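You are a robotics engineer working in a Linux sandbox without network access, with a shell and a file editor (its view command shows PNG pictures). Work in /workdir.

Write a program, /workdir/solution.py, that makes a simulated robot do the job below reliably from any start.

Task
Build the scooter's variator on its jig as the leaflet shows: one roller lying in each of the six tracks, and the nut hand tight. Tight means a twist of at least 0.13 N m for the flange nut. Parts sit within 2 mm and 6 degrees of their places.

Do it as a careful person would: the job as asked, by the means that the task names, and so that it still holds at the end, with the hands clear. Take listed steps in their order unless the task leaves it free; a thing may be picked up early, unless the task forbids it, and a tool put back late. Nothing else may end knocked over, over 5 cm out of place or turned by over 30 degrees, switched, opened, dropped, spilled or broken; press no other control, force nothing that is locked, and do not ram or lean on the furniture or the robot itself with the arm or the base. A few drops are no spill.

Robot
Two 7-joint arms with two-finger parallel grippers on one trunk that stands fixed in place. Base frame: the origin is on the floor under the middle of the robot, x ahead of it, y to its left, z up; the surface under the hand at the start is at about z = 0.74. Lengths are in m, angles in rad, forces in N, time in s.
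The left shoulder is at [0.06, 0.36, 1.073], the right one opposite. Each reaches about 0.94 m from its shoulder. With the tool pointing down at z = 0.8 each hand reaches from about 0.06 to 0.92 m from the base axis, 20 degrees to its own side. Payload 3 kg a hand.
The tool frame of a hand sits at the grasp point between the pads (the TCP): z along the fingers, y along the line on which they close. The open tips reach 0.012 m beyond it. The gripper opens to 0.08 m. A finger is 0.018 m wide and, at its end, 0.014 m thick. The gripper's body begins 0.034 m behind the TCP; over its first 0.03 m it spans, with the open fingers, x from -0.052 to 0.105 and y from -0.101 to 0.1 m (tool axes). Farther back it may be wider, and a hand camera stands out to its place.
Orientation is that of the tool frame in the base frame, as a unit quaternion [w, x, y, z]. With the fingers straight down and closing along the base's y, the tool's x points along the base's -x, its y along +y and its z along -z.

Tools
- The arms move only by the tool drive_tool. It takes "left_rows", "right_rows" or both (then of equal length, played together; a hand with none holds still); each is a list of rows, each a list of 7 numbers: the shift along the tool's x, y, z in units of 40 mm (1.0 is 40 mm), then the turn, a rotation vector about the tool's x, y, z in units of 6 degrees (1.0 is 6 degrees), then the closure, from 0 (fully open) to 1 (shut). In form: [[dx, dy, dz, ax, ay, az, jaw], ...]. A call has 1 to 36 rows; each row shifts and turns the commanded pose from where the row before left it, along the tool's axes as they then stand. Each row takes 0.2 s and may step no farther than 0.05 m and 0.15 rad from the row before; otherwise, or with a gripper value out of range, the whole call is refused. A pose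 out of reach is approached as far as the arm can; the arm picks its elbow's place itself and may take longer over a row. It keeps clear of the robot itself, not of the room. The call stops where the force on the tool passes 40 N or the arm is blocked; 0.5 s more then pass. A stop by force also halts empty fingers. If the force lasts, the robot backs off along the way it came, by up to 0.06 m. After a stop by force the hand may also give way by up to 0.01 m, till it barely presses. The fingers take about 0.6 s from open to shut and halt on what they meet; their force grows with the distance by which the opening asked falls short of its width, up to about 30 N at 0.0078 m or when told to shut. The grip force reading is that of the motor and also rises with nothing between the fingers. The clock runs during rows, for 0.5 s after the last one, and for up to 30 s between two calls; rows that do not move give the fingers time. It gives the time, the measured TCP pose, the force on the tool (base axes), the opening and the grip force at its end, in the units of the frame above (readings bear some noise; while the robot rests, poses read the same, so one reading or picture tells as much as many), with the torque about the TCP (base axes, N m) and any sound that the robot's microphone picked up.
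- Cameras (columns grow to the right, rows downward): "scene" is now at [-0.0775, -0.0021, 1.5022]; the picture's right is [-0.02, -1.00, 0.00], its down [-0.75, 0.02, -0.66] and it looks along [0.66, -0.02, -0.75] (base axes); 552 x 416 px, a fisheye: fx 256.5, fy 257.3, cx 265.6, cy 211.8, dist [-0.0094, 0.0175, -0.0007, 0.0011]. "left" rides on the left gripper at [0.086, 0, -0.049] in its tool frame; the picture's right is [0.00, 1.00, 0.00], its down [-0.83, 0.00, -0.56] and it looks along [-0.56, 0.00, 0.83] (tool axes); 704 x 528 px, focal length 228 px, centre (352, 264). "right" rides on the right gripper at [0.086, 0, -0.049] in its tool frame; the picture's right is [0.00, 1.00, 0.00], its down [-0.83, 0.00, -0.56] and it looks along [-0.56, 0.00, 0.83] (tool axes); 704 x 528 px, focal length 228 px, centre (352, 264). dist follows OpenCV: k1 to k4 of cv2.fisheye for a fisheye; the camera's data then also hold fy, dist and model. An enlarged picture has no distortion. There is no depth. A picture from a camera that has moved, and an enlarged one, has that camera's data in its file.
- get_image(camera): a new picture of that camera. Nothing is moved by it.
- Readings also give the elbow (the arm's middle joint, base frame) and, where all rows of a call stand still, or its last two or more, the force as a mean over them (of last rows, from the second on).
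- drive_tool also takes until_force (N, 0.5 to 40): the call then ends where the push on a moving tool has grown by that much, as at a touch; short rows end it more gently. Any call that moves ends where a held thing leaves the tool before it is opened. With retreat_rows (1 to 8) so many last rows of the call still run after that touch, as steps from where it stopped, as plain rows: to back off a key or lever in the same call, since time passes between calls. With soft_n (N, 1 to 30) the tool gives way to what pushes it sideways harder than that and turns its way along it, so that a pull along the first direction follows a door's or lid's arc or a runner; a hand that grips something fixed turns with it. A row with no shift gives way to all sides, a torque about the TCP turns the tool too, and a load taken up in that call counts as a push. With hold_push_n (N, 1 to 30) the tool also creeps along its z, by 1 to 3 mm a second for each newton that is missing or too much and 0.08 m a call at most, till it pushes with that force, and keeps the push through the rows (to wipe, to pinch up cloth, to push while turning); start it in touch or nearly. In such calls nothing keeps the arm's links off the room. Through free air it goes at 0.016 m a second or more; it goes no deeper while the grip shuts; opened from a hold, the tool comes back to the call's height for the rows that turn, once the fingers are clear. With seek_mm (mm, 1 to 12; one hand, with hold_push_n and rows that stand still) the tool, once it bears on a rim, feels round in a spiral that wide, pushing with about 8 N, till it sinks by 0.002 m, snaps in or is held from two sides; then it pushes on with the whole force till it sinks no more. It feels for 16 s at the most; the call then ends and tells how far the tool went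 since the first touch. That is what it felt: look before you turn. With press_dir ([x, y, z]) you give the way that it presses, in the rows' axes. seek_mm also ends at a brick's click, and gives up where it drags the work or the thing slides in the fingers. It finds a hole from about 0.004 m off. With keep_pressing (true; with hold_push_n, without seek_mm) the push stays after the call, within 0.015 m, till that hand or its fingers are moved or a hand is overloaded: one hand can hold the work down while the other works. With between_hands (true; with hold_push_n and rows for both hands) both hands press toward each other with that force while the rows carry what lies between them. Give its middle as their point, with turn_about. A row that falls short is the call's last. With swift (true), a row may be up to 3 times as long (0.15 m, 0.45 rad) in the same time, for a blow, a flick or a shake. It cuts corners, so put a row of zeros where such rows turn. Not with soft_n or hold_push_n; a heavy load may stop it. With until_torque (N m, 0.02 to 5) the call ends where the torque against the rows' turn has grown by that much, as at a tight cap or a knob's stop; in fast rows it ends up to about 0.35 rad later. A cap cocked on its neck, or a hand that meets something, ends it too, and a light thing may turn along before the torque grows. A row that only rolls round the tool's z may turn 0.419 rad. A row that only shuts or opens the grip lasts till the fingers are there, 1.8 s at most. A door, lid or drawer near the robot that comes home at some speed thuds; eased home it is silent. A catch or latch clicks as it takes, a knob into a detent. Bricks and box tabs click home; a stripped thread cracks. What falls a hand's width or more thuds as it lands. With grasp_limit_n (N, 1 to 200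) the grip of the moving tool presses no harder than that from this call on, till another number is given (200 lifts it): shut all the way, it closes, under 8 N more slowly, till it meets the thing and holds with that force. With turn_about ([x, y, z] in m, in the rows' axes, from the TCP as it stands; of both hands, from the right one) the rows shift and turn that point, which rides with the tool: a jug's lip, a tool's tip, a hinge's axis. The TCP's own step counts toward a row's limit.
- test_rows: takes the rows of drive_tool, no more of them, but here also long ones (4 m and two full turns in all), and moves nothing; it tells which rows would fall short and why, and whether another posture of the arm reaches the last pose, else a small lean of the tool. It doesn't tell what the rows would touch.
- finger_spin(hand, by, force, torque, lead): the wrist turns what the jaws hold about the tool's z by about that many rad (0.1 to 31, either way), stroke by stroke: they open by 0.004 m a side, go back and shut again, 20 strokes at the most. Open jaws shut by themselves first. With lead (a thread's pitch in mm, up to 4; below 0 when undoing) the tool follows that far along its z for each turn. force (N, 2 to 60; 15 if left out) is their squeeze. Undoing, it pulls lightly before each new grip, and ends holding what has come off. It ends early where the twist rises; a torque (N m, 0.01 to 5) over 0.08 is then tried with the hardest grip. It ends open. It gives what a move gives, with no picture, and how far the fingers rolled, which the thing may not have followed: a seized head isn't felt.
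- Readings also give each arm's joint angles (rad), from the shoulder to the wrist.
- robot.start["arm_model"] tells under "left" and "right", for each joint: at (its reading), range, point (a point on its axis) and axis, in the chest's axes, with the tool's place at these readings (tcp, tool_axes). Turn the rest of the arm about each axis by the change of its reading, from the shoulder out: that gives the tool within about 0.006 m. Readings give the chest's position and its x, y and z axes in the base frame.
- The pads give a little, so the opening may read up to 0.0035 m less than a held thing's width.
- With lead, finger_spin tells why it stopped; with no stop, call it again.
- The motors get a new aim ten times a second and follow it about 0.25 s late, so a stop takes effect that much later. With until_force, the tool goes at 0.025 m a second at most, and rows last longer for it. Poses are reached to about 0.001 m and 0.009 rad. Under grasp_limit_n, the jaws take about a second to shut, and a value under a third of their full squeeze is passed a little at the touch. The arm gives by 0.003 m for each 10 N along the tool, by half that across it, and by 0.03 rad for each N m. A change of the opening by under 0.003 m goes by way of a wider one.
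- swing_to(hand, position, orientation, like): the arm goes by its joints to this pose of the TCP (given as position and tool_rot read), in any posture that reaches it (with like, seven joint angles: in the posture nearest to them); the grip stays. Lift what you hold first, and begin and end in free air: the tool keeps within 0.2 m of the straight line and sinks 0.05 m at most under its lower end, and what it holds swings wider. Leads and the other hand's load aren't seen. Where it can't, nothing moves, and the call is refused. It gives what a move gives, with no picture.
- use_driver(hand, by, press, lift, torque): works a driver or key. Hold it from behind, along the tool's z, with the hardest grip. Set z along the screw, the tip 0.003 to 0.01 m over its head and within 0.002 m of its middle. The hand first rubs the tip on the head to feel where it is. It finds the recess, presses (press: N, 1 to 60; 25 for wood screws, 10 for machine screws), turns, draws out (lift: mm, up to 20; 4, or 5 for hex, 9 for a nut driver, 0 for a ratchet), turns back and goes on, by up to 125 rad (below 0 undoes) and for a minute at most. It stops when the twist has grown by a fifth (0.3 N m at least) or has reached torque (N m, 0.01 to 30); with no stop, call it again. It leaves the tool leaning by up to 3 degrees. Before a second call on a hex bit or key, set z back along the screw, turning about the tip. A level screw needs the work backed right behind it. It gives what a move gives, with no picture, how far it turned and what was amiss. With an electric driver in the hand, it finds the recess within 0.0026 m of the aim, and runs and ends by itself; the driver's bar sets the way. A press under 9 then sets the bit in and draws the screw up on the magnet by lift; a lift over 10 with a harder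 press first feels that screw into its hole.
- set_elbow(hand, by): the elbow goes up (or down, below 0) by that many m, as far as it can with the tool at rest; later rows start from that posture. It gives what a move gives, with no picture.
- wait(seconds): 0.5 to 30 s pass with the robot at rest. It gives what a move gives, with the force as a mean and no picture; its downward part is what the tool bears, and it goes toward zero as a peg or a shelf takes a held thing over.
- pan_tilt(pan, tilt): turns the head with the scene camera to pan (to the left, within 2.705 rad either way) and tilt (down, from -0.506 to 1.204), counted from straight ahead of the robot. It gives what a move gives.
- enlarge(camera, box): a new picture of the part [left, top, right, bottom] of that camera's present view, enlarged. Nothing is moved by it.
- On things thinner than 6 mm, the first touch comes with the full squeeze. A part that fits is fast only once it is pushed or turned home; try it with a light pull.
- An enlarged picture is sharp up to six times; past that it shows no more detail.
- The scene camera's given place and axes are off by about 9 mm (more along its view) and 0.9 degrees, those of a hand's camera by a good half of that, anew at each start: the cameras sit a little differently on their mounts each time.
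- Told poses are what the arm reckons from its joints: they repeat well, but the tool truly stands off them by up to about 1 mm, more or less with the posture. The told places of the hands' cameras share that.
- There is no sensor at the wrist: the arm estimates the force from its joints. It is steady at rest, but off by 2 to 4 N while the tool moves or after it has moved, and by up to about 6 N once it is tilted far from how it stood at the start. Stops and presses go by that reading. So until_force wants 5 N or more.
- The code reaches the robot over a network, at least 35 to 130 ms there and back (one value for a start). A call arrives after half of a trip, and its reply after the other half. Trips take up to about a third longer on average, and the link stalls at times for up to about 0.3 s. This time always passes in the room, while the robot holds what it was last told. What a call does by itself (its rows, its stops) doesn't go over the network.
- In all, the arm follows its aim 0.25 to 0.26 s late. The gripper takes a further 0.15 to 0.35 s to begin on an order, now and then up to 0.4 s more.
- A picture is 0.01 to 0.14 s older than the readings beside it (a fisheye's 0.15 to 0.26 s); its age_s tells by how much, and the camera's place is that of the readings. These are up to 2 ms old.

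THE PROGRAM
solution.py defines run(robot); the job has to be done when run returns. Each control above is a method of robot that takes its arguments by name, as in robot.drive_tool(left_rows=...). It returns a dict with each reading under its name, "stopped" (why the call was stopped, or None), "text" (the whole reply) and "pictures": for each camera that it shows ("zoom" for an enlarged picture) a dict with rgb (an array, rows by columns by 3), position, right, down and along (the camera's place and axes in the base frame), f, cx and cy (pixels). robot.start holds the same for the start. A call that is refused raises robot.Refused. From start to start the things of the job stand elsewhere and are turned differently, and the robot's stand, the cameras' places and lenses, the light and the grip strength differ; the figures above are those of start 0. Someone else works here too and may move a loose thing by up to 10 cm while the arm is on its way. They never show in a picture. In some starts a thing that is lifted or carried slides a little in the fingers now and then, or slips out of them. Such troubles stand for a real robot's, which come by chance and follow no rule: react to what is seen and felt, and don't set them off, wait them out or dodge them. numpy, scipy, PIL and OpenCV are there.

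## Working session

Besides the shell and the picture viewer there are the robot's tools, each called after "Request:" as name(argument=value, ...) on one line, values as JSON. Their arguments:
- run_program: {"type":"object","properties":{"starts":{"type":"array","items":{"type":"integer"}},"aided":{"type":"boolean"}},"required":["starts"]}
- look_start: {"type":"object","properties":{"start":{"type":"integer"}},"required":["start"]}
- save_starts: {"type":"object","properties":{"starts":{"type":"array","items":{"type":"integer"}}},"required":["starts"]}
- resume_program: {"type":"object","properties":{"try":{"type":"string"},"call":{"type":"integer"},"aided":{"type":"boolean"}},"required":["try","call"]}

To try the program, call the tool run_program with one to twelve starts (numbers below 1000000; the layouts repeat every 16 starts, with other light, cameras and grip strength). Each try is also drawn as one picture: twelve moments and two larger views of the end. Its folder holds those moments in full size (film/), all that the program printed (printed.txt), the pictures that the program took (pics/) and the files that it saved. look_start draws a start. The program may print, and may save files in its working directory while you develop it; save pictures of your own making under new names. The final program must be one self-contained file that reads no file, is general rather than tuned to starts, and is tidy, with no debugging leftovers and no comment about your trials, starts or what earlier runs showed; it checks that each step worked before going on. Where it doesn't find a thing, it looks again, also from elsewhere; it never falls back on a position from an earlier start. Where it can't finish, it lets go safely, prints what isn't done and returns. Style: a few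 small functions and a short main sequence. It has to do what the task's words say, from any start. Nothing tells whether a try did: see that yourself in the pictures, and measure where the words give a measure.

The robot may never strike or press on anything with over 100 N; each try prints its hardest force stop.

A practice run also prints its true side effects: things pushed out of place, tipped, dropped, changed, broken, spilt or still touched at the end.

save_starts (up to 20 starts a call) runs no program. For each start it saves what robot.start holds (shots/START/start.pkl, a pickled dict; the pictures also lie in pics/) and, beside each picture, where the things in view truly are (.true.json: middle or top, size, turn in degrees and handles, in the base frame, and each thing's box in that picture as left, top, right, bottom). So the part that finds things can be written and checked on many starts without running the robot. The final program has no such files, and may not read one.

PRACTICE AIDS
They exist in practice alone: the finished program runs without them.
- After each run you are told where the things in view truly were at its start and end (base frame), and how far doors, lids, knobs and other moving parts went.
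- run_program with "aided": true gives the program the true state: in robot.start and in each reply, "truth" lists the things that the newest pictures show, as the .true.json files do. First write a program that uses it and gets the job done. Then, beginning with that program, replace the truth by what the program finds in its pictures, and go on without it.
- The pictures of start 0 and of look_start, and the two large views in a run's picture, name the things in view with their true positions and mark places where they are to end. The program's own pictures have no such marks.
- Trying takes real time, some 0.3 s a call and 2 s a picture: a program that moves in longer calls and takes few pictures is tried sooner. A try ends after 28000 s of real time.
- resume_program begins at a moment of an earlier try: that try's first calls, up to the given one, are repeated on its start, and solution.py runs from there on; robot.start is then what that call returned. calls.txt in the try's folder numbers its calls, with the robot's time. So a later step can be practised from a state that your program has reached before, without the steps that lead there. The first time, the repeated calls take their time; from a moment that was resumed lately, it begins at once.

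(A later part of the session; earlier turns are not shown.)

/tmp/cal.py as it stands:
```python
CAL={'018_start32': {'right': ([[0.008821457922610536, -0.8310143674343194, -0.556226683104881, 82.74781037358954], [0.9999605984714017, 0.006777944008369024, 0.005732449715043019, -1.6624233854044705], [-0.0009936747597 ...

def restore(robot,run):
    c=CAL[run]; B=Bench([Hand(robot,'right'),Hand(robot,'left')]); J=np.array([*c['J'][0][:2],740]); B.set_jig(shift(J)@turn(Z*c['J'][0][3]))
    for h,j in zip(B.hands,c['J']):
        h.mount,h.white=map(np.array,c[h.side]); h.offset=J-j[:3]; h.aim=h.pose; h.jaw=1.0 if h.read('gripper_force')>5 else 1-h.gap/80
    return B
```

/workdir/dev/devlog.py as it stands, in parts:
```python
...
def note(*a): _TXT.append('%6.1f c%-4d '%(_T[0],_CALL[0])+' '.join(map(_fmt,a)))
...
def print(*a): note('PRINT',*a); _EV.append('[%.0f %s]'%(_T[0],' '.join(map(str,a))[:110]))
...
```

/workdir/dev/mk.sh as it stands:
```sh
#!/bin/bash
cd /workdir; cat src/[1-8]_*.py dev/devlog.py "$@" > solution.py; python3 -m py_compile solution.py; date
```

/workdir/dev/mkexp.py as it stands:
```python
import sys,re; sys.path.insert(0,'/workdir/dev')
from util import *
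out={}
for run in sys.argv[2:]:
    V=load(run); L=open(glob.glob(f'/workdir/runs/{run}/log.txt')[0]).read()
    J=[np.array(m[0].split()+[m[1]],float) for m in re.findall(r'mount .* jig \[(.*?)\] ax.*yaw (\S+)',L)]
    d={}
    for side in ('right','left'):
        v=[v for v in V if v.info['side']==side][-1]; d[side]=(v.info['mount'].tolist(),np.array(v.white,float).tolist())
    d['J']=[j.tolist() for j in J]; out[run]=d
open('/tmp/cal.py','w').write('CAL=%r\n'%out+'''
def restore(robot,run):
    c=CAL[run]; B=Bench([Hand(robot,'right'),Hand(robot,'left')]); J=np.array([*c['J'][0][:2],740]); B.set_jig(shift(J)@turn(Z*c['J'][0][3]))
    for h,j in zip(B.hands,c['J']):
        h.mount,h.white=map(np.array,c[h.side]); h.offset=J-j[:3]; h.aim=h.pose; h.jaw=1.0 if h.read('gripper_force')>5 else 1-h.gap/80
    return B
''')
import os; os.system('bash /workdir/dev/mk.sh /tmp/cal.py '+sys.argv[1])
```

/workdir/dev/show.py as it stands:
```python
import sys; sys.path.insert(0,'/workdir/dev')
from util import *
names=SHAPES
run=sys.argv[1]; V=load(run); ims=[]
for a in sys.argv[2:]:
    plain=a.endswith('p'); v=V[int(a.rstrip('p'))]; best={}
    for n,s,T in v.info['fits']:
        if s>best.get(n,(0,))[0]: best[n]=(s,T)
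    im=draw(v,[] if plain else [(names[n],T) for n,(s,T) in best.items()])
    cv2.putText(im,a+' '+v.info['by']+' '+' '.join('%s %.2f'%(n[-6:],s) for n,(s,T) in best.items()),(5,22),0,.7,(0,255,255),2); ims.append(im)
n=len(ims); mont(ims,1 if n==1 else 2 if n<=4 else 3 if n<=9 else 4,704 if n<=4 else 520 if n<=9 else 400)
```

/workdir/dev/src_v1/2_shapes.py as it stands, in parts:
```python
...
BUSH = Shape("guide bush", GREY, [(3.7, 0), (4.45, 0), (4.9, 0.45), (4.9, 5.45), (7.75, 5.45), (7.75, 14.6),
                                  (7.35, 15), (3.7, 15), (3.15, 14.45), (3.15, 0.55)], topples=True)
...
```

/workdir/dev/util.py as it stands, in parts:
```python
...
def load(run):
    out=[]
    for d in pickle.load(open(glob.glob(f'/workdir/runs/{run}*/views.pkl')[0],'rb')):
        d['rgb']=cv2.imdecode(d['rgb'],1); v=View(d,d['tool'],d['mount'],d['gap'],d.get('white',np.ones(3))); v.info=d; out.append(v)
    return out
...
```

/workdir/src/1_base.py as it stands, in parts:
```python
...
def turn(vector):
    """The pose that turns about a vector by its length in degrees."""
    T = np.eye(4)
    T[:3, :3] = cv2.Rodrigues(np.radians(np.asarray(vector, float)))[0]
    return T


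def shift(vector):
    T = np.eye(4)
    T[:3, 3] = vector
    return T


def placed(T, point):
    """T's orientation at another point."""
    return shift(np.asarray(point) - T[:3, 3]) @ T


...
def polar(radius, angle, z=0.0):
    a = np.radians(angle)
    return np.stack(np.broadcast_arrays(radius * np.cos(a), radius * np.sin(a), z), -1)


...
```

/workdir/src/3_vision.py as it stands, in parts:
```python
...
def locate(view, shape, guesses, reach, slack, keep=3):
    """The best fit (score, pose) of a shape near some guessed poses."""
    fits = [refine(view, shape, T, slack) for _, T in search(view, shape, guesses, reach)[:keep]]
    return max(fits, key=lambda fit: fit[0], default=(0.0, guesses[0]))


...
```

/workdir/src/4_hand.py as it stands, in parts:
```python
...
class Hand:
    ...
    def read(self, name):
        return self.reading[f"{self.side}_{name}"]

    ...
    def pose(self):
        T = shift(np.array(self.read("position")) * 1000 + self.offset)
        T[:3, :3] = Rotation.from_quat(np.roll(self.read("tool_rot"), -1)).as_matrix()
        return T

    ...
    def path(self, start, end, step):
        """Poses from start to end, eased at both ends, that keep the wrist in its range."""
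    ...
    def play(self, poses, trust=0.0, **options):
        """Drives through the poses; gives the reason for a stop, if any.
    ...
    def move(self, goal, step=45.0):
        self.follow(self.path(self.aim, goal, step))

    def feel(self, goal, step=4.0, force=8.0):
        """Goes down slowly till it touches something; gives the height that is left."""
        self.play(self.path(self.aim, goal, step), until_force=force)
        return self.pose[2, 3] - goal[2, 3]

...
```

```bash
cd /workdir; ls runs | tail -20; awk '{c=substr($2,2)+0; if (c>=262 && c<=356) print}' runs/018_start32/log.txt | cut -c1-210 | grep -v "look " | head -120
```

```text
016_start21
016_start22
016_start23
016_start24
016_start26
016_start27
016_start28
016_start30
016_start31
017_start0
017_start15
017_start2
017_start7
018_start32
018_start39
018_start40
018_start41
018_start44
018_start47
019_start32
 517.8 c262    fit regard 83 guide bush 0.71 [682.43 -12.86 829.33] ax[ 0. -0.  1.] yaw -26.0
 517.8 c262    held True [-0.37  0.18 12.75] change [-0.06  0.01  0.05] [-0.03  0.04 -0.05]
 518.9 c263      l move<lower<plug_bush 2 [682.2 -11.9 849.3] err [-0.52  0.7  -0.3 ] 0.2 gap 14.6 F [-0.2 -1.4  0.9] Mz -0.16 st 0.00  
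 520.4 c264      l feel<lower<plug_bush 3 [682.8 -12.9 846. ] err [ 0.08 -0.3   4.65] 0.1 gap 14.6 F [-0.6 -2.1  0.7] Mz -0.13 st 0.00 STOP stopped in row 3 (left hand): the force on the tool changed by as much
 521.3 c265      l move<lower<plug_bush 2 [682.3 -11.9 850.3] err [-0.5  1.   0.3] 0.2 gap 14.6 F [-0.3 -1.8 -0.3] Mz -0.17 st 0.00  
 521.3 c266    fit regard 84 guide bush 0.72 [682.74 -12.03 830.04] ax[-0.  0.  1.] yaw -26.3
 521.3 c266    held True [-0.35  0.2  12.74] change [ 0.02  0.02 -0.01] [-0.01  0.04 -0.11]
 522.4 c267      l move<lower<plug_bush 2 [681.1 -11.6 850. ] err [ 0.17  0.13 -0.09] 0.1 gap 14.6 F [ 0.3 -1.6  0. ] Mz -0.20 st 0.00  
 523.6 c268      l feel<lower<plug_bush 3 [681.  -11.4 841. ] err [ 0.07  0.33 -0.34] 0.1 gap 14.6 F [ 0.4 -1.   0.4] Mz -0.16 st 0.00  
 523.6 c268  LOWERED [-0.9   0.44  0.  ]
 524.6 c269      l move<lower<plug_bush 2 [681.  -11.4 841.2] err [ 0.49  0.35 -0.14] 0.1 gap 14.6 F [ 0.  -1.   0.2] Mz -0.19 st 0.00  
 525.7 c270      l feel<lower<plug_bush 3 [681.2 -11.7 833.9] err [0.69 0.05 1.56] 0.1 gap 14.6 F [ 1.6 -0.8  2. ] Mz -0.14 st 0.00  
 525.7 c270  LOWERED [0. 0. 0.]
 526.9 c271      l set_gap<let_go<plug_bush 1 [681.1 -11.9 832.3] err [ 0.59 -0.15 -0.04] 0.1 gap 21.4 F [ 0.9 -0.4  0.1] Mz -0.08 st 0.00  
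 528.5 c272      l move<let_go<plug_bush 5 [680.1 -11.9 877.7] err [-0.41 -0.15  0.36] 0.1 gap 21.4 F [ 2.4 -0.6  0.7] Mz -0.15 st 0.00  
 530.3 c273      l travel<view_work<check_work 4 [711.9  -3.2 899. ] err [-0.03  0.61 -0.05] 0.1 gap 44.5 F [ 0.2  0.2 -0.4] Mz -0.04 st 0.00  
 530.3 c274    fit refit 85 sliding sheave 0.82 [715.03  -9.55 789.27] ax[0. 0. 1.] yaw 64.7
 530.3 c274    fit refit 85 ramp plate 0.69 [715.45  -9.6  816.3 ] ax[0. 0. 1.] yaw 65.3
 530.3 c274    fit check_seat 85 guide bush 0.13 [727.79  20.69 813.89] ax[ 0.01 -0.    1.  ] yaw 64.5
 530.3 c274    fit check_seat 85 guide bush 0.72 [681.59 -11.36 816.02] ax[0. 0. 1.] yaw 64.8
 530.3 c274    fit check_seat 85 guide bush 0.19 [732.07 -36.75 829.17] ax[0. 0. 1.] yaw 64.7
 530.3 c274  CHECK guide bush True missing 2 [([-33.1, -1.8, 83.5], 1.0)] strays []
 530.3 c274  bring cpu 1.25
 530.3 c274  CHOOSE cpu 1.03 ('right', np.float64(1.3), array([ 670.82, -121.4 ,  747.6 ]), False)
 538.1 c275      l travel<park<inspect 22 [ 399.7  479.7 1000.5] err [-0.26 -0.32  0.48] 0.2 gap 44.5 F [-0.1 -0.6  1. ] Mz -0.12 st 0.70  
 542.6 c276      r travel<inspect<fetch 18 [ 670.9 -116.8  819.4] err [-0.34 -0.33 -1.18] 0.3 gap 22.7 F [-0.7  0.4  0.5] Mz -0.01 st 0.00  
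 542.6 c277  inspect guide bush 0.80 [ 670.71 -122.07  740.69] ax[0. 0. 1.] yaw -0.3 moved [-0.1  -0.66  0.59]
 542.6 c277  PICK guide bush right cost 1.24 w 15.50 lean 0 tip 0 -> lean 0 tip 0 goal [733.82 -36.63 814.12] ax[0. 0. 1.] yaw 94.7 held [ 0.  0. 12.] gz 81.6
 544.8 c278      r travel<pick<pick 4 [ 670.8 -122.2  794.6] err [ 0.03 -0.13 -0.58] 0.4 gap 22.7 F [-0.6  1.4  1.1] Mz -0.04 st 0.00  
 546.8 c279      r feel<pick<pick 7 [ 670.1 -122.1  760.1] err [-0.63 -0.04 -0.08] 0.4 gap 22.7 F [ 0.1 -0.1  1.8] Mz 0.13 st 0.00  
 547.9 c280      r set_gap<pick<pick 1 [ 670.3 -122.8  760.2] err [-0.43 -0.74  0.02] 0.1 gap 13.9 F [0.  0.6 0.5] Mz -0.02 st 0.00  
 549.3 c281      r move<pick<pick 4 [ 670.5 -122.8  780. ] err [-0.25 -0.73 -0.18] 0.1 gap 13.9 F [ 0.4  0.6 -0.5] Mz -0.07 st 0.00  
 551.9 c282      r travel<carry<plug_bush 10 [734.  -37.6 850.9] err [ 0.11 -0.19 -0.23] 0.2 gap 13.9 F [-0.1 -0.5  0.2] Mz -0.04 st 0.00  
 551.9 c283    fit regard 87 guide bush 0.72 [734.03 -37.1  830.92] ax[0. 0. 1.] yaw 94.7
 551.9 c283    held True [-0.55 -0.05 12.48] change [ 0.27 -0.05  0.47] [-0.23 -0.07 -0.01]
 553.0 c284      r move<lower<plug_bush 2 [734.  -37.6 851. ] err [ 0.24 -0.47 -0.06] 0.2 gap 13.9 F [-0.7 -0.6  0.1] Mz -0.03 st 0.00  
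 554.1 c285      r feel<lower<plug_bush 3 [734.2 -37.3 841.3] err [ 0.44 -0.17  0.2 ] 0.2 gap 13.9 F [ 0.  -0.3  0.6] Mz 0.14 st 0.00  
 554.1 c285  LOWERED [0. 0. 0.]
 555.1 c286      r move<lower<plug_bush 2 [734.2 -37.3 841.5] err [-0.26 -0.26  0.4 ] 0.2 gap 13.9 F [-0.3 -0.6 -0.1] Mz 0.15 st 0.00  
 556.3 c287      r feel<lower<plug_bush 3 [734.3 -37.2 833.6] err [-0.16 -0.16  1.5 ] 0.2 gap 13.9 F [-0.7 -0.9  4. ] Mz 0.06 st 0.00  
 556.3 c287  LOWERED [0. 0. 0.]
 557.5 c288      r set_gap<let_go<plug_bush 1 [734.  -37.2 832.4] err [-0.46 -0.16  0.3 ] 0.2 gap 20.9 F [-0.8 -0.6  1.3] Mz 0.03 st 0.00  
 559.1 c289      r move<let_go<plug_bush 5 [734.4 -37.2 877.7] err [-0.06 -0.16  0.6 ] 0.2 gap 20.9 F [-0.8  0.4  1.4] Mz -0.07 st 0.00  
 562.9 c290      r travel<view_work<check_work 14 [708.7 -11.6 901.3] err [-0.17  0.23 -0.3 ] 0.4 gap 44.8 F [-0.2 -0.1  0.7] Mz -0.14 st 0.00  
 562.9 c291    fit refit 88 sliding sheave 0.74 [715.16  -9.38 789.35] ax[-0.  0.  1.] yaw 65.5
 562.9 c291    fit refit 88 ramp plate 0.70 [715.29  -9.21 816.39] ax[ 0. -0.  1.] yaw 66.2
 562.9 c291    fit check_seat 88 guide bush 0.28 [730.26  21.5  832.04] ax[-0.  0.  1.] yaw 65.7
 562.9 c291    fit check_seat 88 guide bush 0.74 [732.79 -36.33 815.75] ax[0. 0. 1.] yaw 65.6
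 562.9 c291  CHECK guide bush True missing 1 [([-33.0, -2.2, 83.6], 1.0), ([18.1, -26.8, 83.2], 1.0)] strays []
 562.9 c291  bring cpu 1.28
 562.9 c291  CHOOSE cpu 0.35 ('right', np.float64(2.6), array([ 563.62, -299.06,  759.63]), False)
 568.5 c292      r travel<inspect<fetch 13 [ 567.1 -296.   831.9] err [-0.31 -0.13 -0.71] 0.3 gap 22.9 F [0.7 0.6 0.6] Mz -0.11 st 0.15  
 568.5 c293  inspect guide bush 0.75 [ 563.65 -298.93  752.57] ax[-0. -0.  1.] yaw 1.1 moved [0.03 0.12 0.44]
 568.5 c293  PICK guide bush right cost 2.57 w 15.50 lean 0 tip -0 -> lean 0 tip -0 goal [728.8   20.66 814.16] ax[-0.  0.  1.] yaw 35.5 held [ 0.  0. 12.] gz 81.7
 570.5 c294      r travel<pick<pick 4 [ 563.8 -299.1  806.4] err [ 0.15 -0.15 -0.67] 0.3 gap 22.9 F [-0.7  0.3  0.8] Mz 0.10 st 0.30  
 572.5 c295      r feel<pick<pick 7 [ 563.8 -298.5  771.4] err [ 0.15  0.44 -0.67] 0.3 gap 22.9 F [-0.1  0.5  1.4] Mz -0.03 st 0.46  
 573.6 c296      r set_gap<pick<pick 1 [ 563.8 -298.6  771.4] err [ 0.15  0.34 -0.67] 0.3 gap 14.4 F [-0.2  0.   2.1] Mz 0.06 st 0.46  
 575.0 c297      r move<pick<pick 4 [ 563.3 -299.1  790.9] err [-0.35 -0.15 -1.17] 0.3 gap 14.4 F [-0.4  0.2  0.1] Mz -0.12 st 0.37  
 579.0 c298      r travel<carry<plug_bush 17 [729.   21.1 850.5] err [-0.03  0.26  0.01] 0.3 gap 14.4 F [ 0.  -0.1  0.7] Mz 0.02 st 0.39  
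 579.0 c299    fit regard 90 guide bush 0.68 [728.83  20.93 831.18] ax[-0. -0.  1.] yaw 35.6
 579.0 c299    held True [ 0.3  -0.04 11.83] change [ 0.   -0.04  0.49] [-0.07  0.09 -0.03]
 580.1 c300      r move<lower<plug_bush 2 [728.9  21.1 850.6] err [-0.08  0.22  0.11] 0.2 gap 14.4 F [-0.7  0.5  0.1] Mz 0.04 st 0.39  
 581.3 c301      r feel<lower<plug_bush 3 [728.8  20.8 840.4] err [-0.18 -0.08 -0.08] 0.2 gap 14.4 F [-0.9 -0.3  1. ] Mz 0.12 st 0.39  
 581.3 c301  LOWERED [0. 0. 0.]
 582.2 c302      r move<lower<plug_bush 2 [728.7  21.6 840.4] err [-0.06  0.39 -0.08] 0.2 gap 14.4 F [-0.7 -1.2  1.3] Mz -0.01 st 0.40  
 583.4 c303      r feel<lower<plug_bush 3 [728.7  21.5 835. ] err [-0.06  0.29  3.52] 0.2 gap 14.4 F [-1.  -2.7  6.9] Mz 0.07 st 0.40  
 584.4 c304      r move<lower<plug_bush 2 [728.8  21.3 838.3] err [ 0.04  0.09 -0.7 ] 0.2 gap 14.4 F [ 0.7 -0.4  0.2] Mz -0.06 st 0.40  
 584.4 c305    fit regard 91 guide bush 0.71 [728.49  21.   819.07] ax[-0. -0.  1.] yaw 35.6
 584.4 c305    held True [ 0.47 -0.07 11.73] change [ 0.17 -0.02 -0.1 ] [ 0.    0.08 -0.04]
 585.5 c306      r move<lower<plug_bush 2 [729.2  21.3 838.7] err [-0.49 -0.6  -0.09] 0.2 gap 14.4 F [-0.9 -2.  -0.4] Mz -0.06 st 0.41  
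 586.8 c307      r feel<lower<plug_bush 2 [729.3  21.1 836.4] err [-0.39 -0.8   5.01] 0.2 gap 14.4 F [-1.  -0.5  1. ] Mz 0.01 st 0.41 STOP stopped in row 2 (right hand): the force on the tool changed by as much
 587.8 c308      r move<lower<plug_bush 2 [729.2  21.6 838.9] err [-0.1  0.5 -1.5] 0.2 gap 14.4 F [-1.5 -1.8 -1.1] Mz -0.23 st 0.42  
 587.8 c309    fit regard 92 guide bush 0.70 [728.88  21.26 819.68] ax[0. 0. 1.] yaw 35.7
 587.8 c309    held True [ 0.48 -0.07 11.73] change [ 0.01 -0.   -0.  ] [ 0.05  0.02 -0.06]
 588.8 c310      r move<lower<plug_bush 2 [728.3  22.  840.1] err [0.23 1.27 0.15] 0.3 gap 14.4 F [-0.5  0.1  1. ] Mz -0.03 st 0.41  
 590.0 c311      r feel<lower<plug_bush 3 [728.6  21.5 835.1] err [0.53 0.77 3.72] 0.3 gap 14.4 F [-1.2 -1.   6.6] Mz 0.22 st 0.40  
 591.0 c312      r move<lower<plug_bush 2 [728.5  21.4 839. ] err [ 0.43  0.67 -0.1 ] 0.3 gap 14.4 F [0.1 0.5 0.6] Mz -0.14 st 0.41  
 591.0 c313    fit regard 93 guide bush 0.71 [728.2   20.97 819.76] ax[-0.    0.01  1.  ] yaw 35.4
 591.0 c313    held True [ 0.46 -0.07 11.74] change [-0.02  0.    0.01] [-0.01  0.   -0.05]
 592.1 c314      r move<lower<plug_bush 2 [728.1  21.9 839.2] err [-0.19 -0.22  0.13] 0.3 gap 14.2 F [-0.2 -1.3  1. ] Mz -0.10 st 0.40  
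 593.1 c315      r feel<lower<plug_bush 2 [728.3  21.8 835.2] err [ 0.01 -0.32  3.8 ] 0.3 gap 14.2 F [-3.  -3.1  6.9] Mz 0.07 st 0.40  
 594.0 c316      r move<lower<plug_bush 2 [727.9  22.3 838.2] err [-0.39  0.18 -1.  ] 0.5 gap 14.2 F [-1.6 -3.4  0.6] Mz -0.15 st 0.41  
 594.0 c317    fit regard 94 guide bush 0.72 [727.64  21.86 818.94] ax[-0.    0.01  1.  ] yaw 35.5
 594.0 c317    held True [ 0.42 -0.08 11.77] change [-0.05 -0.01  0.03] [ 0.07 -0.03 -0.05]
 595.1 c318      r move<lower<plug_bush 2 [729.5  21.1 839.5] err [0.09 0.64 0.6 ] 0.3 gap 14.2 F [-1.2 -0.7  0.7] Mz -0.15 st 0.42  
 596.6 c319      r feel<lower<plug_bush 2 [730.   20.7 835.6] err [0.59 0.24 4.18] 0.2 gap 14.2 F [0.1 1.  2.4] Mz -0.02 st 0.42 STOP stopped in row 2 (right hand): the force on the tool changed by as much as w
 597.6 c320      r move<lower<plug_bush 2 [729.7  20.8 838.5] err [-0.3  0.1 -1.1] 0.1 gap 14.2 F [-0.4  0.1  1.5] Mz -0.12 st 0.42  
 597.6 c321    fit regard 95 guide bush 0.68 [729.34  20.5  819.28] ax[ 0. -0.  1.] yaw 35.6
 597.6 c321    held True [ 0.48 -0.07 11.73] change [ 0.06  0.01 -0.04] [-0.04  0.02 -0.14]
 598.6 c322      r move<lower<plug_bush 2 [728.   22.  838.6] err [-1.13 -0.79 -0.67] 0.3 gap 14.2 F [-0.5 -1.2 -0.8] Mz -0.06 st 0.38  
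 599.8 c323      r feel<lower<plug_bush 2 [728.8  21.7 836.5] err [-0.33 -1.09  5.12] 0.3 gap 14.2 F [-1.5 -2.2  1.8] Mz -0.10 st 0.39 STOP stopped in row 2 (right hand): the force on the tool changed by as muc
 600.8 c324      r move<lower<plug_bush 2 [728.6  21.8 839. ] err [-0.2  0.1 -1.5] 0.1 gap 14.2 F [-1.3 -2.9 -0.2] Mz -0.15 st 0.40  
 600.8 c325    fit regard 96 guide bush 0.73 [728.4   21.46 819.75] ax[-0.  0.  1.] yaw 35.6
 600.8 c325    held True [ 0.44 -0.08 11.76] change [-0.04 -0.01  0.03] [-0.02  0.03 -0.03]
 601.9 c326      r move<lower<plug_bush 2 [728.9  21.1 840.5] err [0.31 1.29 0.45] 0.2 gap 14.2 F [-0.6 -0.2  0.9] Mz -0.08 st 0.38  
 603.1 c327      r feel<lower<plug_bush 3 [729.1  20.7 835.4] err [0.51 0.89 3.99] 0.2 gap 14.2 F [-2.  -1.1  7. ] Mz 0.01 st 0.41  
 604.0 c328      r move<lower<plug_bush 2 [728.2  20.5 839.1] err [-0.39  0.69 -0.3 ] 0.3 gap 14.2 F [1.3 0.9 0.6] Mz -0.24 st 0.40  
 604.0 c329    fit regard 97 guide bush 0.70 [727.83  20.17 819.88] ax[0. 0. 1.] yaw 35.7
 604.0 c329    held True [ 0.48 -0.07 11.73] change [ 0.04  0.01 -0.03] [-0.05  0.02 -0.07]
 605.1 c330      r move<lower<plug_bush 2 [728.1  21.5 839.6] err [ 0.71 -0.06  0.29] 0.3 gap 14.2 F [1.1 0.2 0.7] Mz -0.07 st 0.40  
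 606.3 c331      r feel<lower<plug_bush 3 [727.7  22.  835.6] err [0.31 0.44 4.21] 0.3 gap 14.2 F [-1.  -0.2  6.5] Mz 0.06 st 0.37  
 607.5 c332      r move<lower<plug_bush 3 [726.9  21.9 839.7] err [-0.49  0.34  0.1 ] 0.3 gap 14.2 F [0.5 0.7 1.1] Mz -0.14 st 0.35  
 607.5 c333    fit regard 98 guide bush 0.73 [726.73  21.6  820.44] ax[-0.01  0.    1.  ] yaw 35.8
 607.5 c333    held True [ 0.43 -0.07 11.76] change [-0.05 -0.01  0.04] [ 0.09  0.05 -0.07]
 608.6 c334      r move<lower<plug_bush 2 [730.3  21.  839.3] err [-0.01 -0.02 -0.33] 0.3 gap 14.2 F [-0.9  0.4  1.3] Mz -0.17 st 0.41  
 610.2 c335      r feel<lower<plug_bush 3 [730.3  20.6 835.6] err [-0.01 -0.42  4.18] 0.3 gap 14.2 F [0.2 0.1 2.1] Mz 0.00 st 0.40 STOP stopped in row 3 (right hand): the force on the tool changed by as much as
 611.2 c336      r move<lower<plug_bush 2 [729.6  21.2 839.2] err [-0.7  0.6 -0.4] 0.0 gap 14.2 F [-0.1 -0.6  1.3] Mz -0.17 st 0.39  
 611.2 c337    fit regard 99 guide bush 0.71 [729.37  20.87 819.98] ax[-0.  0.  1.] yaw 35.8
 611.2 c337    held True [ 0.5  -0.07 11.71] change [ 0.07  0.   -0.05] [-0.07 -0.01 -0.03]
 612.3 c338      r move<lower<plug_bush 2 [730.3  21.2 839. ] err [-0.37 -1.4  -0.48] 0.6 gap 14.2 F [-3.9 -5.2  1. ] Mz -0.24 st 0.45  
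 613.5 c339      r feel<lower<plug_bush 2 [730.9  20.9 836.4] err [ 0.23 -1.7   5.03] 0.6 gap 14.2 F [-2.2 -1.7  1.2] Mz 0.02 st 0.45 STOP stopped in row 2 (right hand): the force on the tool changed by as much
 614.5 c340      r move<lower<plug_bush 2 [730.9  21.  838.3] err [ 0.   0.1 -2.1] 0.2 gap 14.2 F [-2.  -2.8 -1.7] Mz -0.08 st 0.46  
 614.5 c341    fit regard 100 guide bush 0.68 [730.41  20.55 819.09] ax[0.01 0.01 1.  ] yaw 35.3
 614.5 c341    held True [ 0.51 -0.07 11.72] change [0.01 0.   0.  ] [-0.04  0.17 -0.1 ]
 615.6 c342      r move<lower<plug_bush 2 [727.1  22.  840.2] err [0.03 1.97 0.43] 0.5 gap 14.2 F [-0.4  0.1  1.8] Mz -0.14 st 0.34  
 617.3 c343      r feel<lower<plug_bush 3 [727.6  21.6 835.4] err [0.53 1.57 4.02] 0.5 gap 14.2 F [-1.1 -0.1  3. ] Mz 0.12 st 0.35 STOP stopped in row 3 (right hand): the force on the tool changed by as much as
 618.2 c344      r move<lower<plug_bush 2 [727.5  21.8 838.5] err [-0.1  0.2 -0.9] 0.0 gap 14.2 F [0.2 0.5 0.4] Mz -0.10 st 0.34  
 618.2 c345    fit regard 101 guide bush 0.73 [727.39  21.61 819.24] ax[-0.01 -0.    1.  ] yaw 35.8
 618.2 c345    held True [ 0.44 -0.08 11.76] change [-0.07 -0.02  0.04] [ 0.15 -0.01 -0.07]
 619.3 c346      r move<lower<plug_bush 2 [727.1  22.3 838.2] err [-0.44 -0.75 -0.93] 0.5 gap 14.2 F [-0.2 -1.8 -0.2] Mz 0.02 st 0.39  
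```

```bash
cd /workdir; ls runs/018_start32; awk '{c=substr($2,2)+0; if (c>=346 && c<=362) print}' runs/018_start32/log.txt | cut -c1-230 | grep -v "look " | head -30
cat > dev/x2.py <<'EOF'
def body(robot):
    B=restore(robot,'018_start32'); h=B.hands[0]
    rad,tan=polar(1,65.5),polar(1,155.5); rng=np.random.default_rng(2)
    C=np.array([728.9,21.0,840.4]); T0=placed(h.aim,C); out=[]
    def where(): e=h.pose[:3,3]-C; return '(%.1f %.1f z%.1f F%.0f)'%(e@rad,e@tan,h.pose[2,3],h.read('wrist_force')[2])
    def seek():
        h.play([h.aim]*2,hold_push_n=10,seek_mm=2.5); note(h.reading['text']); h.aim=h.pose
    def stir():
        c=placed(h.aim,(*C[:2],h.pose[2,3])); ring=[shift(polar(r,a))@c for r,a in zip(np.r_[np.linspace(.5,2.5,16),np.linspace(2.5,0,8)],np.arange(24)*45)]
        h.play(ring,hold_push_n=6); h.aim=h.pose
    def twist():
        c=placed(h.aim,(*C[:2],h.pose[2,3]))
        h.play([c@turn(Z*a) for a in (5,10,15,10,5,0,-5,-10,-15,-10,-5,0)],hold_push_n=15); h.aim=h.pose
    ways=[seek,stir,twist]; n=0
    for k in range(24):
        t0=h.reading['time']; s='%d'%k
        if k:
            h.move(placed(T0,(*h.pose[:2,3],840.4)),4)
            off=polar(2.2,rng.uniform(0,360)); p=C+rad*off[0]+tan*off[1]
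            h.move(placed(T0,p)); s+=' off(%.1f %.1f)'%tuple(off[:2])
        h.feel(placed(h.aim,(*h.aim[:2,3],831.4))); s+=where(); h.aim=h.pose
        for j in range(3):
            if h.pose[2,3]<834.4: break
            w=ways[(n+j)%3]; t0=h.reading['time']; w(); s+=' %s %.0fs%s'%(w.__name__,h.reading['time']-t0,where())
        n+=j>0
        out.append(s); note('TRIAL',s)
    _EV.append('\n'.join(out))
EOF
python3 dev/mkexp.py dev/x2.py 018_start32
```

```text
calls.txt
film
film.png
log.txt
pics
printed.txt
solution.py
views.pkl
 619.3 c346      r move<lower<plug_bush 2 [727.1  22.3 838.2] err [-0.44 -0.75 -0.93] 0.5 gap 14.2 F [-0.2 -1.8 -0.2] Mz 0.02 st 0.39  
 620.5 c347      r feel<lower<plug_bush 2 [727.2  22.3 835.5] err [-0.34 -0.75  4.08] 0.5 gap 14.2 F [-0.9 -3.2  2.1] Mz 0.06 st 0.39 STOP stopped in row 2 (right hand): the force on the tool changed by as much as was asked; the c
 621.5 c348      r move<lower<plug_bush 2 [726.8  22.5 839.2] err [-0.4  0.2 -0.3] 0.0 gap 14.2 F [-1.3 -0.7  0.5] Mz -0.19 st 0.38  
 621.5 c349    fit regard 102 guide bush 0.72 [726.54  22.1  819.94] ax[0.   0.01 1.  ] yaw 35.4
 621.5 c349    held True [ 0.44 -0.08 11.76] change [-0.    0.    0.01] [-0.07  0.03 -0.03]
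 622.6 c350      r move<lower<plug_bush 2 [729.8  21.  839.5] err [-0.28  1.53  0.09] 0.4 gap 14.2 F [-0.7  0.3  0.7] Mz -0.10 st 0.37  
 624.3 c351      r feel<lower<plug_bush 3 [730.6  20.1 836.1] err [0.52 0.63 4.68] 0.4 gap 14.2 F [0.5 0.8 2.1] Mz -0.03 st 0.38 STOP stopped in row 3 (right hand): the force on the tool changed by as much as was asked; the comman
 625.3 c352      r move<lower<plug_bush 2 [730.4  20.1 839.1] err [-0.2  0.  -1. ] 0.0 gap 14.2 F [-0.1  1.5  0.9] Mz -0.10 st 0.37  
 625.3 c353    fit regard 103 guide bush 0.71 [730.24  19.9  819.84] ax[-0. -0.  1.] yaw 35.4
 625.3 c353    held True [ 0.45 -0.07 11.76] change [ 0.01  0.01 -0.01] [-0.03  0.01 -0.08]
 625.3 c353  PRINT Setback: the guide bush does not go down.
 628.4 c354      r travel<carry<set_down 12 [574.9 -40.2 785.6] err [-0.2  -0.48  0.82] 0.4 gap 14.2 F [-0.8  1.1  0.8] Mz 0.12 st 0.00  
 628.4 c355    fit regard 104 guide bush 0.71 [574.58 -40.46 766.3 ] ax[0.01 0.   1.  ] yaw 45.4
 628.4 c355    held True [ 0.38 -0.05 11.81] change [-0.07  0.03  0.05] [ 0.04 -0.08 -0.12]
 630.5 c356      r feel<set_down<put_away 7 [575.  -40.2 759.3] err [-0.09 -0.42  0.47] 0.5 gap 14.2 F [0.3 0.7 2.7] Mz -0.02 st 0.06  
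 631.9 c357      r set_gap<let_go<set_down 1 [575.2 -40.5 759.5] err [ 0.11 -0.72  0.67] 0.4 gap 21.2 F [-0.1  1.3  1.3] Mz -0.08 st 0.06  
 633.4 c358      r move<let_go<set_down 5 [575.3 -39.9 804.5] err [ 0.21 -0.12  0.67] 0.4 gap 21.2 F [-0.4 -0.1  0.5] Mz -0.11 st 0.00  
 636.4 c359      r travel<scan<recover 12 [ 621.3 -300.2  976.9] err [ 0.6  -0.82  1.17] 0.4 gap 79.7 F [-0.9  1.1  0.7] Mz -0.12 st 0.00  
 636.4 c360    fit find_board 105 board 0.91 [ 639.64 -284.71  739.6 ] ax[0. 0. 1.] yaw -179.8
 636.4 c362  scan -289.52 cpu 1.63 []
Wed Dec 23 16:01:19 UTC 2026
```

Request:
resume_program(try="018_start32", call=301)

```text
start 32: the program ran to its end; ended at 635 s after 21 calls; force stops 0; side effects: va bush0 is still touched; picture: runs/020_start32/film.png
truly, at the start (base frame, m): dark shim middle [0.554, 0.353, 0.763], turned -86.0 degrees; steel sleeve middle [0.658, 0.434, 0.754], turned 30.0 degrees; sliding sheave middle [0.656, 0.33, 0.771], turned -86.0 degrees; ramp plate middle [0.661, 0.195, 0.77], turned -86.0 degrees; bright washer middle [0.563, 0.224, 0.763], turned -86.0 degrees; roller weight middle [0.511, -0.388, 0.748], turned 154.0 degrees; roller weight middle [0.524, -0.195, 0.748], turned -29.0 degrees; roller weight middle [0.606, -0.306, 0.76], turned 102.0 degrees; roller weight middle [0.739, -0.196, 0.76], turned 149.0 degrees; roller weight middle [0.52, -0.35, 0.748], turned 170.0 degrees; roller weight middle [0.706, -0.304, 0.76], turned 156.0 degrees; guide bush middle [0.564, -0.299, 0.759], turned 157.0 degrees; guide bush middle [0.671, -0.122, 0.747], turned -77.0 degrees; guide bush middle [0.551, -0.096, 0.747], turned 28.0 degrees; flange nut middle [0.614, 0.061, 0.747], turned -14.0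 degrees; sheave board middle [0.621, 0.257, 0.753], turned -86.0 degrees
truly, at the end (base frame, m): sliding sheave middle [0.715, -0.01, 0.808], turned -85.0 degrees; ramp plate middle [0.711, -0.01, 0.824], turned -84.0 degrees; bright washer middle [0.563, 0.224, 0.763], turned -86.0 degrees; roller weight middle [0.713, 0.011, 0.807], turned -87.0 degrees; roller weight middle [0.695, -0.001, 0.807], turned -25.0 degrees; guide bush middle [0.729, 0.02, 0.823], turned 152.0 degrees; guide bush middle [0.734, -0.037, 0.825], turned -77.0 degrees; guide bush middle [0.682, -0.013, 0.824], turned 74.0 degrees; flange nut middle [0.614, 0.061, 0.747], turned -14.0 degrees; variator jig middle [0.715, -0.01, 0.792], turned -90.0 degrees; variator leaflet middle [0.993, 0.005, 0.873], turned -87.0 degrees; sheave board middle [0.621, 0.258, 0.753], turned -86.0 degrees; yellow wiping cloth middle [0.844, 0.291, 0.756], its own corners [[0.804, 0.328, 0.741], [0.89, 0.298, 0.741], [0.786, 0.236, 0.766], [0.737, 0.33, 0.742]], 32% lying open; roller board middle [0.64, -0.285, 0.749], turned -90.0 degrees; red wiping cloth middle [1.024, 0.291, 0.761], its own corners [[1.107, 0.362, 0.741], [1.006, 0.32, 0.741], [0.946, 0.265, 0.741], [1.07, 0.302, 0.744]], 19% lying open
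sim 635 real 222 cpu 1 8, in body
    h.move(placed(T0,p)); s+=' off(%.1f %.1f)'%tuple(off[:2])
    ~~~~~~^^^^^^^^^^^^^^
  File "solution.py", line 611, in move
    self.follow(self.path(self.aim, goal, step))
    ~~~~~~~~~~~^^^^^^^^^^^^^^^^^^^^^^^^^^^^^^^^^
  File "solution.py", line 608, in follow
    raise Mishap(f"the {self.side} hand was stopped: {stop}")
<run_path>.Mishap: the right hand was stopped: out of reach
```

```bash
cd /workdir; cut -c1-420 runs/020_start32/log.txt
```

```text
 582.4 c1        r feel<body<run 3 [729.   20.8 835.4] err [ 0.1 -0.1  4. ] 0.0 gap 14.4 F [-2.  -0.8  6.4] Mz -0.01 st 0.40 q -10 10 58 -10 m-6  
 592.8 c2        r seek<body<run 2 [730.   19.7 831.4] err [ 1.  -1.1 -4. ] 0.9 gap 14.2 F [-0.3  0.8  2.2] Mz -0.01 st 0.35 q -9 10 57 -11 m-7 STOP stopped in row 2 (right hand): it sank and bears again, or is held from two sides; the commanded pose is now the measured one 
 592.8 c2    time: 592.8
left_position: [0.4001, 0.4794, 1.0007]
left_tool_rot: [0.0, 0.001, 1.0, 0.0]
left_wrist_force: [0.6, 0.5, -0.1]
left_mean force: [0.27, 0.17, -0.17]
left_wrist_torque: [-0.17, 0.04, -0.04]
left_width: 0.0445
left_gripper_force: 0.0
left_joint angles: [0.227, -0.571, -0.581, 2.74, -0.379, 0.929, -0.047]
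left_elbow: [-0.04, 0.4291, 1.3761]
right_position: [0.73, 0.0197, 0.831]
right_tool_rot: [0.009, -0.309, 0.951, 0.004]
right_wrist_force: [-0.3, 0.8, 2.2]
right_mean force: [-0.2, 1.34, 8.72]
right_wrist_torque: [0.0, 0.0, -0.01]
right_width: 0.0142
right_gripper_force: 43.1
right_joint angles: [0.618, 1.007, -0.161, 1.14, 0.168, 0.988, -0.187]
right_elbow: [0.321, -0.191, 1.1732]
right joints allow a turn about the tool's z of: [2.443, -3.84]
the right tool went since the first touch: [0.0008, -0.001, -0.004]
chest position: [0.0, 0.0, 1.0731]
chest axes: [[1.0, 0.0, 0.0], [0.0, 1.0, 0.0], [0.0, 0.0, 1.0]]
head pan, tilt: [0.223, 0.874]
stopped in row 2 (right hand): it sank and bears again, or is held from two sides; the commanded pose is now the measured one
 592.8 c2    TRIAL 0(-0.1 -0.2 z835.4 F6) seek 10s(-0.7 -1.5 z831.4 F2)
 594.2 c3        r move<body<run 4 [730.1  20.1 839.9] err [ 0.1  0.4 -0.5] 0.1 gap 14.2 F [-0.3 -0.4  0.4] Mz -0.12 st 0.41 q -9 9 59 -10 m-6  
 595.1 c4        r move<body<run 2 [726.7  21.4 839.8] err [-0.14 -0.36 -0.6 ] 0.1 gap 14.2 F [-0.1 -0.9  1.1] Mz -0.10 st 0.36 q -9 9 58 -10 m-6  
 596.6 c5        r feel<body<run 3 [727.2  21.7 837.1] err [0.4  0.05 5.7 ] 0.1 gap 14.2 F [0.1 0.3 2.4] Mz -0.02 st 0.38 q -9 9 58 -10 m-6 STOP stopped in row 3 (right hand): the force on the tool changed by as much as was asked; the commanded pose now lies on the row's line, as far along as the tool got 
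 601.9 c6        r stir<body<run 24 [728.9  21.  831.9] err [ 0.   0.  -5.2] 0.2 gap 14.2 F [-1.2 -2.1  6.2] Mz -0.10 st 0.40 q -9 9 58 -10 m-6  
 601.9 c6    TRIAL 1 off(-0.2 2.2)(-0.1 1.8 z837.1 F2) stir 5s(0.0 0.0 z831.9 F6)
 603.3 c7        r move<body<run 4 [728.9  20.6 837.2] err [ 0.  -0.4 -3.2] 0.1 gap 14.2 F [-0.1 -0.2  1.2] Mz -0.06 st 0.39 q -9 9 59 -10 m-6  
 604.3 c8        r move<body<run 2 [726.8  21.2 838.5] err [ 0.08 -0.07 -1.9 ] 0.1 gap 14.2 F [0.2 1.  0.7] Mz -0.28 st 0.37 q -9 9 58 -10 m-6  
 605.7 c9        r feel<body<run 3 [727.3  21.3 836.8] err [0.56 0.05 5.4 ] 0.1 gap 14.2 F [-0.4 -0.7  1.9] Mz -0.04 st 0.38 q -9 9 58 -10 m-6 STOP stopped in row 3 (right hand): the force on the tool changed by as much as was asked; the commanded pose now lies on the row's line, as far along as the tool got 
 608.7 c10       r twist<body<run 12 [729.5  21.3 834.2] err [ 0.6  0.3 -2.6] 0.5 gap 14.2 F [-1.9  0.1 14.8] Mz -0.05 st 0.40 q -8 8 58 -10 m-6  
 608.7 c10   TRIAL 2 off(-0.7 2.1)(-0.4 1.6 z836.8 F2) twist 3s(0.5 -0.4 z834.2 F15)
 609.8 c11       r move<body<run 3 [729.   21.4 834.7] err [-0.5  0.1 -5.7] 0.2 gap 14.2 F [0.7 0.2 5. ] Mz -0.07 st 0.40 q -8 8 58 -9 m-6  
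 610.8 c12       r move<body<run 2 [729.2  21.2 834.9] err [-1.9   0.25 -5.5 ] 0.3 gap 14.2 F [-1.2  0.5  3.8] Mz -0.10 st 0.41 q -8 8 59 -10 m-6  
 612.0 c13       r feel<body<run 2 [729.9  21.3 835.4] err [-0.63  0.28  4.  ] 0.2 gap 14.2 F [-1.3 -0.1  3.2] Mz -0.17 st 0.43 q -8 8 59 -9 m-6 STOP stopped in row 2 (right hand): the force on the tool changed by as much as was asked; the commanded pose now lies on the row's line, as far along as the tool got 
 620.6 c14       r seek<body<run 2 [726.2  21.3 831.1] err [-3.7  0.  -4.3] 0.9 gap 14.2 F [0.2 0.7 3.9] Mz 0.03 st 0.33 q -7 8 56 -10 m-6 STOP stopped in row 2 (right hand): it sank and bears again, or is held from two sides; the commanded pose is now the measured one 
 620.6 c14   time: 620.6
left_position: [0.4002, 0.4794, 1.0007]
left_tool_rot: [0.0, 0.001, 1.0, 0.0]
left_wrist_force: [0.6, -1.2, 2.8]
left_mean force: [0.04, -1.07, 1.65]
left_wrist_torque: [0.04, -0.09, -0.11]
left_width: 0.0445
left_gripper_force: 0.1
left_joint angles: [0.227, -0.571, -0.581, 2.74, -0.379, 0.929, -0.047]
left_elbow: [-0.04, 0.4291, 1.3761]
right_position: [0.7262, 0.0213, 0.8307]
right_tool_rot: [0.006, -0.304, 0.953, 0.007]
right_wrist_force: [0.2, 0.7, 3.9]
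right_mean force: [-0.43, 0.67, 8.75]
right_wrist_torque: [0.14, -0.27, 0.03]
right_width: 0.0142
right_gripper_force: 42.5
right_joint angles: [0.599, 0.997, -0.127, 1.154, 0.141, 0.984, -0.166]
right_elbow: [0.3221, -0.1941, 1.176]
right joints allow a turn about the tool's z of: [2.443, -3.84]
the right tool went since the first touch: [-0.0037, -0.0001, -0.0039]
chest position: [0.0, 0.0, 1.0731]
chest axes: [[1.0, 0.0, 0.0], [0.0, 1.0, 0.0], [0.0, 0.0, 1.0]]
head pan, tilt: [0.223, 0.874]
stopped in row 2 (right hand): it sank and bears again, or is held from two sides; the commanded pose is now the measured one
 620.6 c14   TRIAL 3 off(0.9 -2.0)(0.7 -0.8 z835.4 F3) seek 9s(-0.8 2.6 z831.1 F4)
 622.0 c15       r move<body<run 4 [726.9  21.1 840.5] err [ 0.7 -0.2  0.1] 0.3 gap 14.2 F [ 0.8  0.8 -0.1] Mz -0.03 st 0.38 q -8 8 59 -9 m-6  
 623.0 c16       r move<body<run 2 [728.4  22.  840.2] err [-0.17 -1.18 -0.2 ] 0.3 gap 14.2 F [-1.6 -0.6  1. ] Mz 0.00 st 0.41 q -8 8 59 -9 m-6  
 624.7 c17       r feel<body<run 3 [729.1  22.  835.8] err [ 0.58 -0.82  4.4 ] 0.2 gap 14.2 F [-0.6 -0.4  1.5] Mz -0.08 st 0.43 q -7 8 59 -9 m-6 STOP stopped in row 3 (right hand): the force on the tool changed by as much as was asked; the commanded pose now lies on the row's line, as far along as the tool got 
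 630.0 c18       r stir<body<run 24 [728.4  21.8 834.8] err [-0.5  0.8 -1. ] 0.4 gap 14.2 F [-0.1  0.9  4.9] Mz -0.05 st 0.39 q -7 8 58 -9 m-6  
 633.0 c19       r twist<body<run 12 [730.1  21.4 833.8] err [ 1.2  0.4 -1. ] 0.3 gap 13.9 F [-2.  -0.4 13.8] Mz -0.09 st 0.40 q -7 7 58 -9 m-6  
 633.0 c19   TRIAL 4 off(1.8 1.2)(1.0 0.2 z835.8 F2) stir 5s(0.5 0.8 z834.8 F5) twist 3s(0.9 -0.9 z833.8 F14)
 634.2 c20       r move<body<run 3 [730.1  21.5 834.5] err [ 0.   0.1 -5.9] 0.2 gap 13.9 F [-0.7  0.9  5.6] Mz 0.04 st 0.42 q -6 7 58 -9 m-6  
 635.2 c21       r move<body<run 2 [728.9  20.5 834.2] err [-0.44  1.66 -6.2 ] 0.5 gap 13.9 F [2.3 6.2 0.7] Mz -0.05 st 0.39 q -6 7 58 -9 m-7 STOP out of reach 
 635.2 c21   Traceback (most recent call last):
  File "solution.py", line 1577, in run
    try: (body if 'body' in globals() else _run)(robot)
         ~~~~~~~~~~~~~~~~~~~~~~~~~~~~~~~~~~~~~~~^^^^^^^
  File "solution.py", line 1608, in body
    h.move(placed(T0,p)); s+=' off(%.1f %.1f)'%tuple(off[:2])
    ~~~~~~^^^^^^^^^^^^^^
  File "solution.py", line 611, in move
    self.follow(self.path(self.aim, goal, step))
    ~~~~~~~~~~~^^^^^^^^^^^^^^^^^^^^^^^^^^^^^^^^^
  File "solution.py", line 608, in follow
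    raise Mishap(f"the {self.side} hand was stopped: {stop}")
<run_path>.Mishap: the right hand was stopped: out of reach
```

```bash
cd /workdir; export OMP_NUM_THREADS=1; grep -h TRIAL runs/019_start32/log.txt | cut -c1-120 | head -22; grep "CHECK guide" runs/018_start*/log.txt | cut -c1-200; cat > /tmp/t.py <<'EOF'
import sys; sys.path.insert(0,'/workdir/dev')
from util import *
V=load('018_start32')
for k,ps in ((85,[(681.6,-11.6)]),(88,[(681.9,-11.9),(733.7,-36.7)]),(90,[(681.9,-11.9),(733.7,-36.7)])):
  for p in ps:
    for z in (812,814,816,818):
        s,T=locate(V[k],BUSH,[shift((*p,z))],1,(1,1,.01,.01,.01,.01)); print(k,z,round(s,2),T[:3,3])
EOF
python3 /tmp/t.py; python3 dev/show.py 018_start32 85 85p 88 88p
```

```text
 584.8 c6    TRIAL 0 off(0.0 0.0) got(0.0 -0.1) e(-0.6 -5.5) z 815.6
 591.5 c14   TRIAL 1 off(-0.9 1.2) got(-0.6 1.2) e(-1.9 -11.1) z 815.9
 598.2 c22   TRIAL 2 off(-0.5 -0.2) got(-0.8 -0.1) e(-2.3 -9.8) z 813.6
 605.1 c30   TRIAL 3 off(0.9 -0.2) got(0.7 -0.4) e(-3.0 -9.3) z 813.7
 611.9 c38   TRIAL 4 off(0.1 -1.2) got(0.1 -1.6) e(-2.6 -6.4) z 818.4 PROUD
 618.4 c46   TRIAL 5 off(0.7 0.1) got(0.0 -0.2) e(-3.9 -8.7) z 813.6
 625.1 c54   TRIAL 6 off(-0.4 0.7) got(-0.4 0.1) e(-4.6 -8.9) z 816.5
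 632.0 c62   TRIAL 7 off(-0.5 -0.1) got(-0.4 0.0) e(-4.9 -8.4) z 814.1
 638.9 c70   TRIAL 8 off(-1.0 -0.3) got(-1.0 -0.9) e(-1.7 -2.7) z 818.9 PROUD
 645.5 c78   TRIAL 9 off(-0.8 -0.6) got(-0.2 -1.3) e(0.8 1.1) z 814.1
 652.1 c86   TRIAL 10 off(0.7 -0.6) got(0.6 -0.6) e(0.3 -0.1) z 817.3 PROUD
 658.6 c94   TRIAL 11 off(-0.0 1.2) got(-0.1 0.6) e(1.8 4.9) z 814.5
 665.3 c102  TRIAL 12 off(1.2 0.6) got(0.8 0.4) e(0.7 0.4) z 818.5 PROUD
 671.9 c110  TRIAL 13 off(0.1 -0.6) got(0.3 -1.2) e(-1.3 -3.9) z 819.0 PROUD
 678.4 c118  TRIAL 14 off(-0.9 1.2) got(-0.7 0.7) e(-4.1 -6.2) z 816.1
 685.7 c126  TRIAL 15 off(0.0 -1.0) got(-0.2 -1.0) e(0.4 0.3) z 818.3 PROUD
 692.5 c134  TRIAL 16 off(0.3 0.7) got(0.8 0.4) e(-2.2 -4.1) z 813.3
 698.8 c142  TRIAL 17 off(0.3 1.1) got(-0.0 0.7) e(-1.8 -2.4) z 815.7
 705.5 c150  TRIAL 18 off(-1.2 0.1) got(-1.5 -0.7) e(-3.0 -3.9) z 818.5 PROUD
 711.9 c158  TRIAL 19 off(-0.1 -1.1) got(-0.5 -1.4) e(-0.5 -1.1) z 813.9
runs/018_start32/log.txt: 530.3 c274  CHECK guide bush True missing 2 [([-33.1, -1.8, 83.5], 1.0)] strays []
runs/018_start32/log.txt: 562.9 c291  CHECK guide bush True missing 1 [([-33.0, -2.2, 83.6], 1.0), ([18.1, -26.8, 83.2], 1.0)] strays []
runs/018_start32/log.txt: 641.9 c364  CHECK guide bush False missing 1 [([-32.7, -0.2, 83.5], 1.0), ([17.2, -27.0, 83.2], 1.0)] strays [('guide bush', [715.5, -9.2, 826.0])]
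runs/018_start32/log.txt: 652.6 c370  CHECK guide bush False missing 1 [([-32.5, -0.4, 83.5], 1.0), ([17.4, -27.3, 83.1], 1.0)] strays [('guide bush', [715.7, -9.5, 826.0])]
runs/018_start32/log.txt: 663.7 c376  CHECK guide bush False missing 1 [([-32.5, 3.5, 83.3], 1.0), ([13.9, -29.0, 82.9], 1.0)] strays [('guide bush', [715.4, -9.5, 825.8])]
runs/018_start32/log.txt: 674.8 c382  CHECK guide bush False missing 1 [([-32.6, -0.6, 83.2], 1.0), ([17.3, -27.4, 82.9], 1.0)] strays [('guide bush', [715.6, -9.7, 825.8])]
runs/018_start32/log.txt: 685.5 c388  CHECK guide bush False missing 1 [([-32.6, -0.3, 83.3], 1.0), ([17.4, -27.1, 83.0], 1.0)] strays [('guide bush', [715.5, -9.3, 825.9])]
runs/018_start32/log.txt: 696.5 c394  CHECK guide bush False missing 1 [([-32.5, -0.5, 83.5], 1.0), ([17.4, -27.3, 83.2], 1.0)] strays [('guide bush', [715.6, -9.6, 826.2])]
runs/018_start32/log.txt: 706.8 c400  CHECK guide bush False missing 1 [([-32.8, -0.4, 83.5], 1.0), ([17.1, -27.2, 83.1], 1.0)] strays [('guide bush', [715.4, -9.4, 826.1])]
85 812 0.37 [682.94 -12.93 812.  ]
85 814 0.62 [682.36 -12.12 814.  ]
85 816 0.72 [681.64 -11.37 816.  ]
85 818 0.5 [680.95 -10.61 818.  ]
88 812 0.38 [682.99 -11.83 812.  ]
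88 814 0.63 [682.32 -12.51 814.  ]
88 816 0.66 [681.58 -13.15 816.  ]
88 818 0.45 [680.93 -13.73 818.  ]
88 812 0.39 [735.91 -35.82 812.  ]
88 814 0.64 [734.25 -36.05 814.  ]
88 816 0.69 [732.6  -36.31 816.  ]
88 818 0.49 [730.94 -36.52 818.  ]
90 812 0.0 [681.9 -11.9 812. ]
90 814 0.0 [681.9 -11.9 814. ]
90 816 0.0 [681.9 -11.9 816. ]
90 818 0.0 [681.9 -11.9 818. ]
90 812 0.0 [733.7 -36.7 812. ]
90 814 0.0 [733.7 -36.7 814. ]
90 816 0.0 [733.7 -36.7 816. ]
90 818 0.0 [733.7 -36.7 818. ]
```

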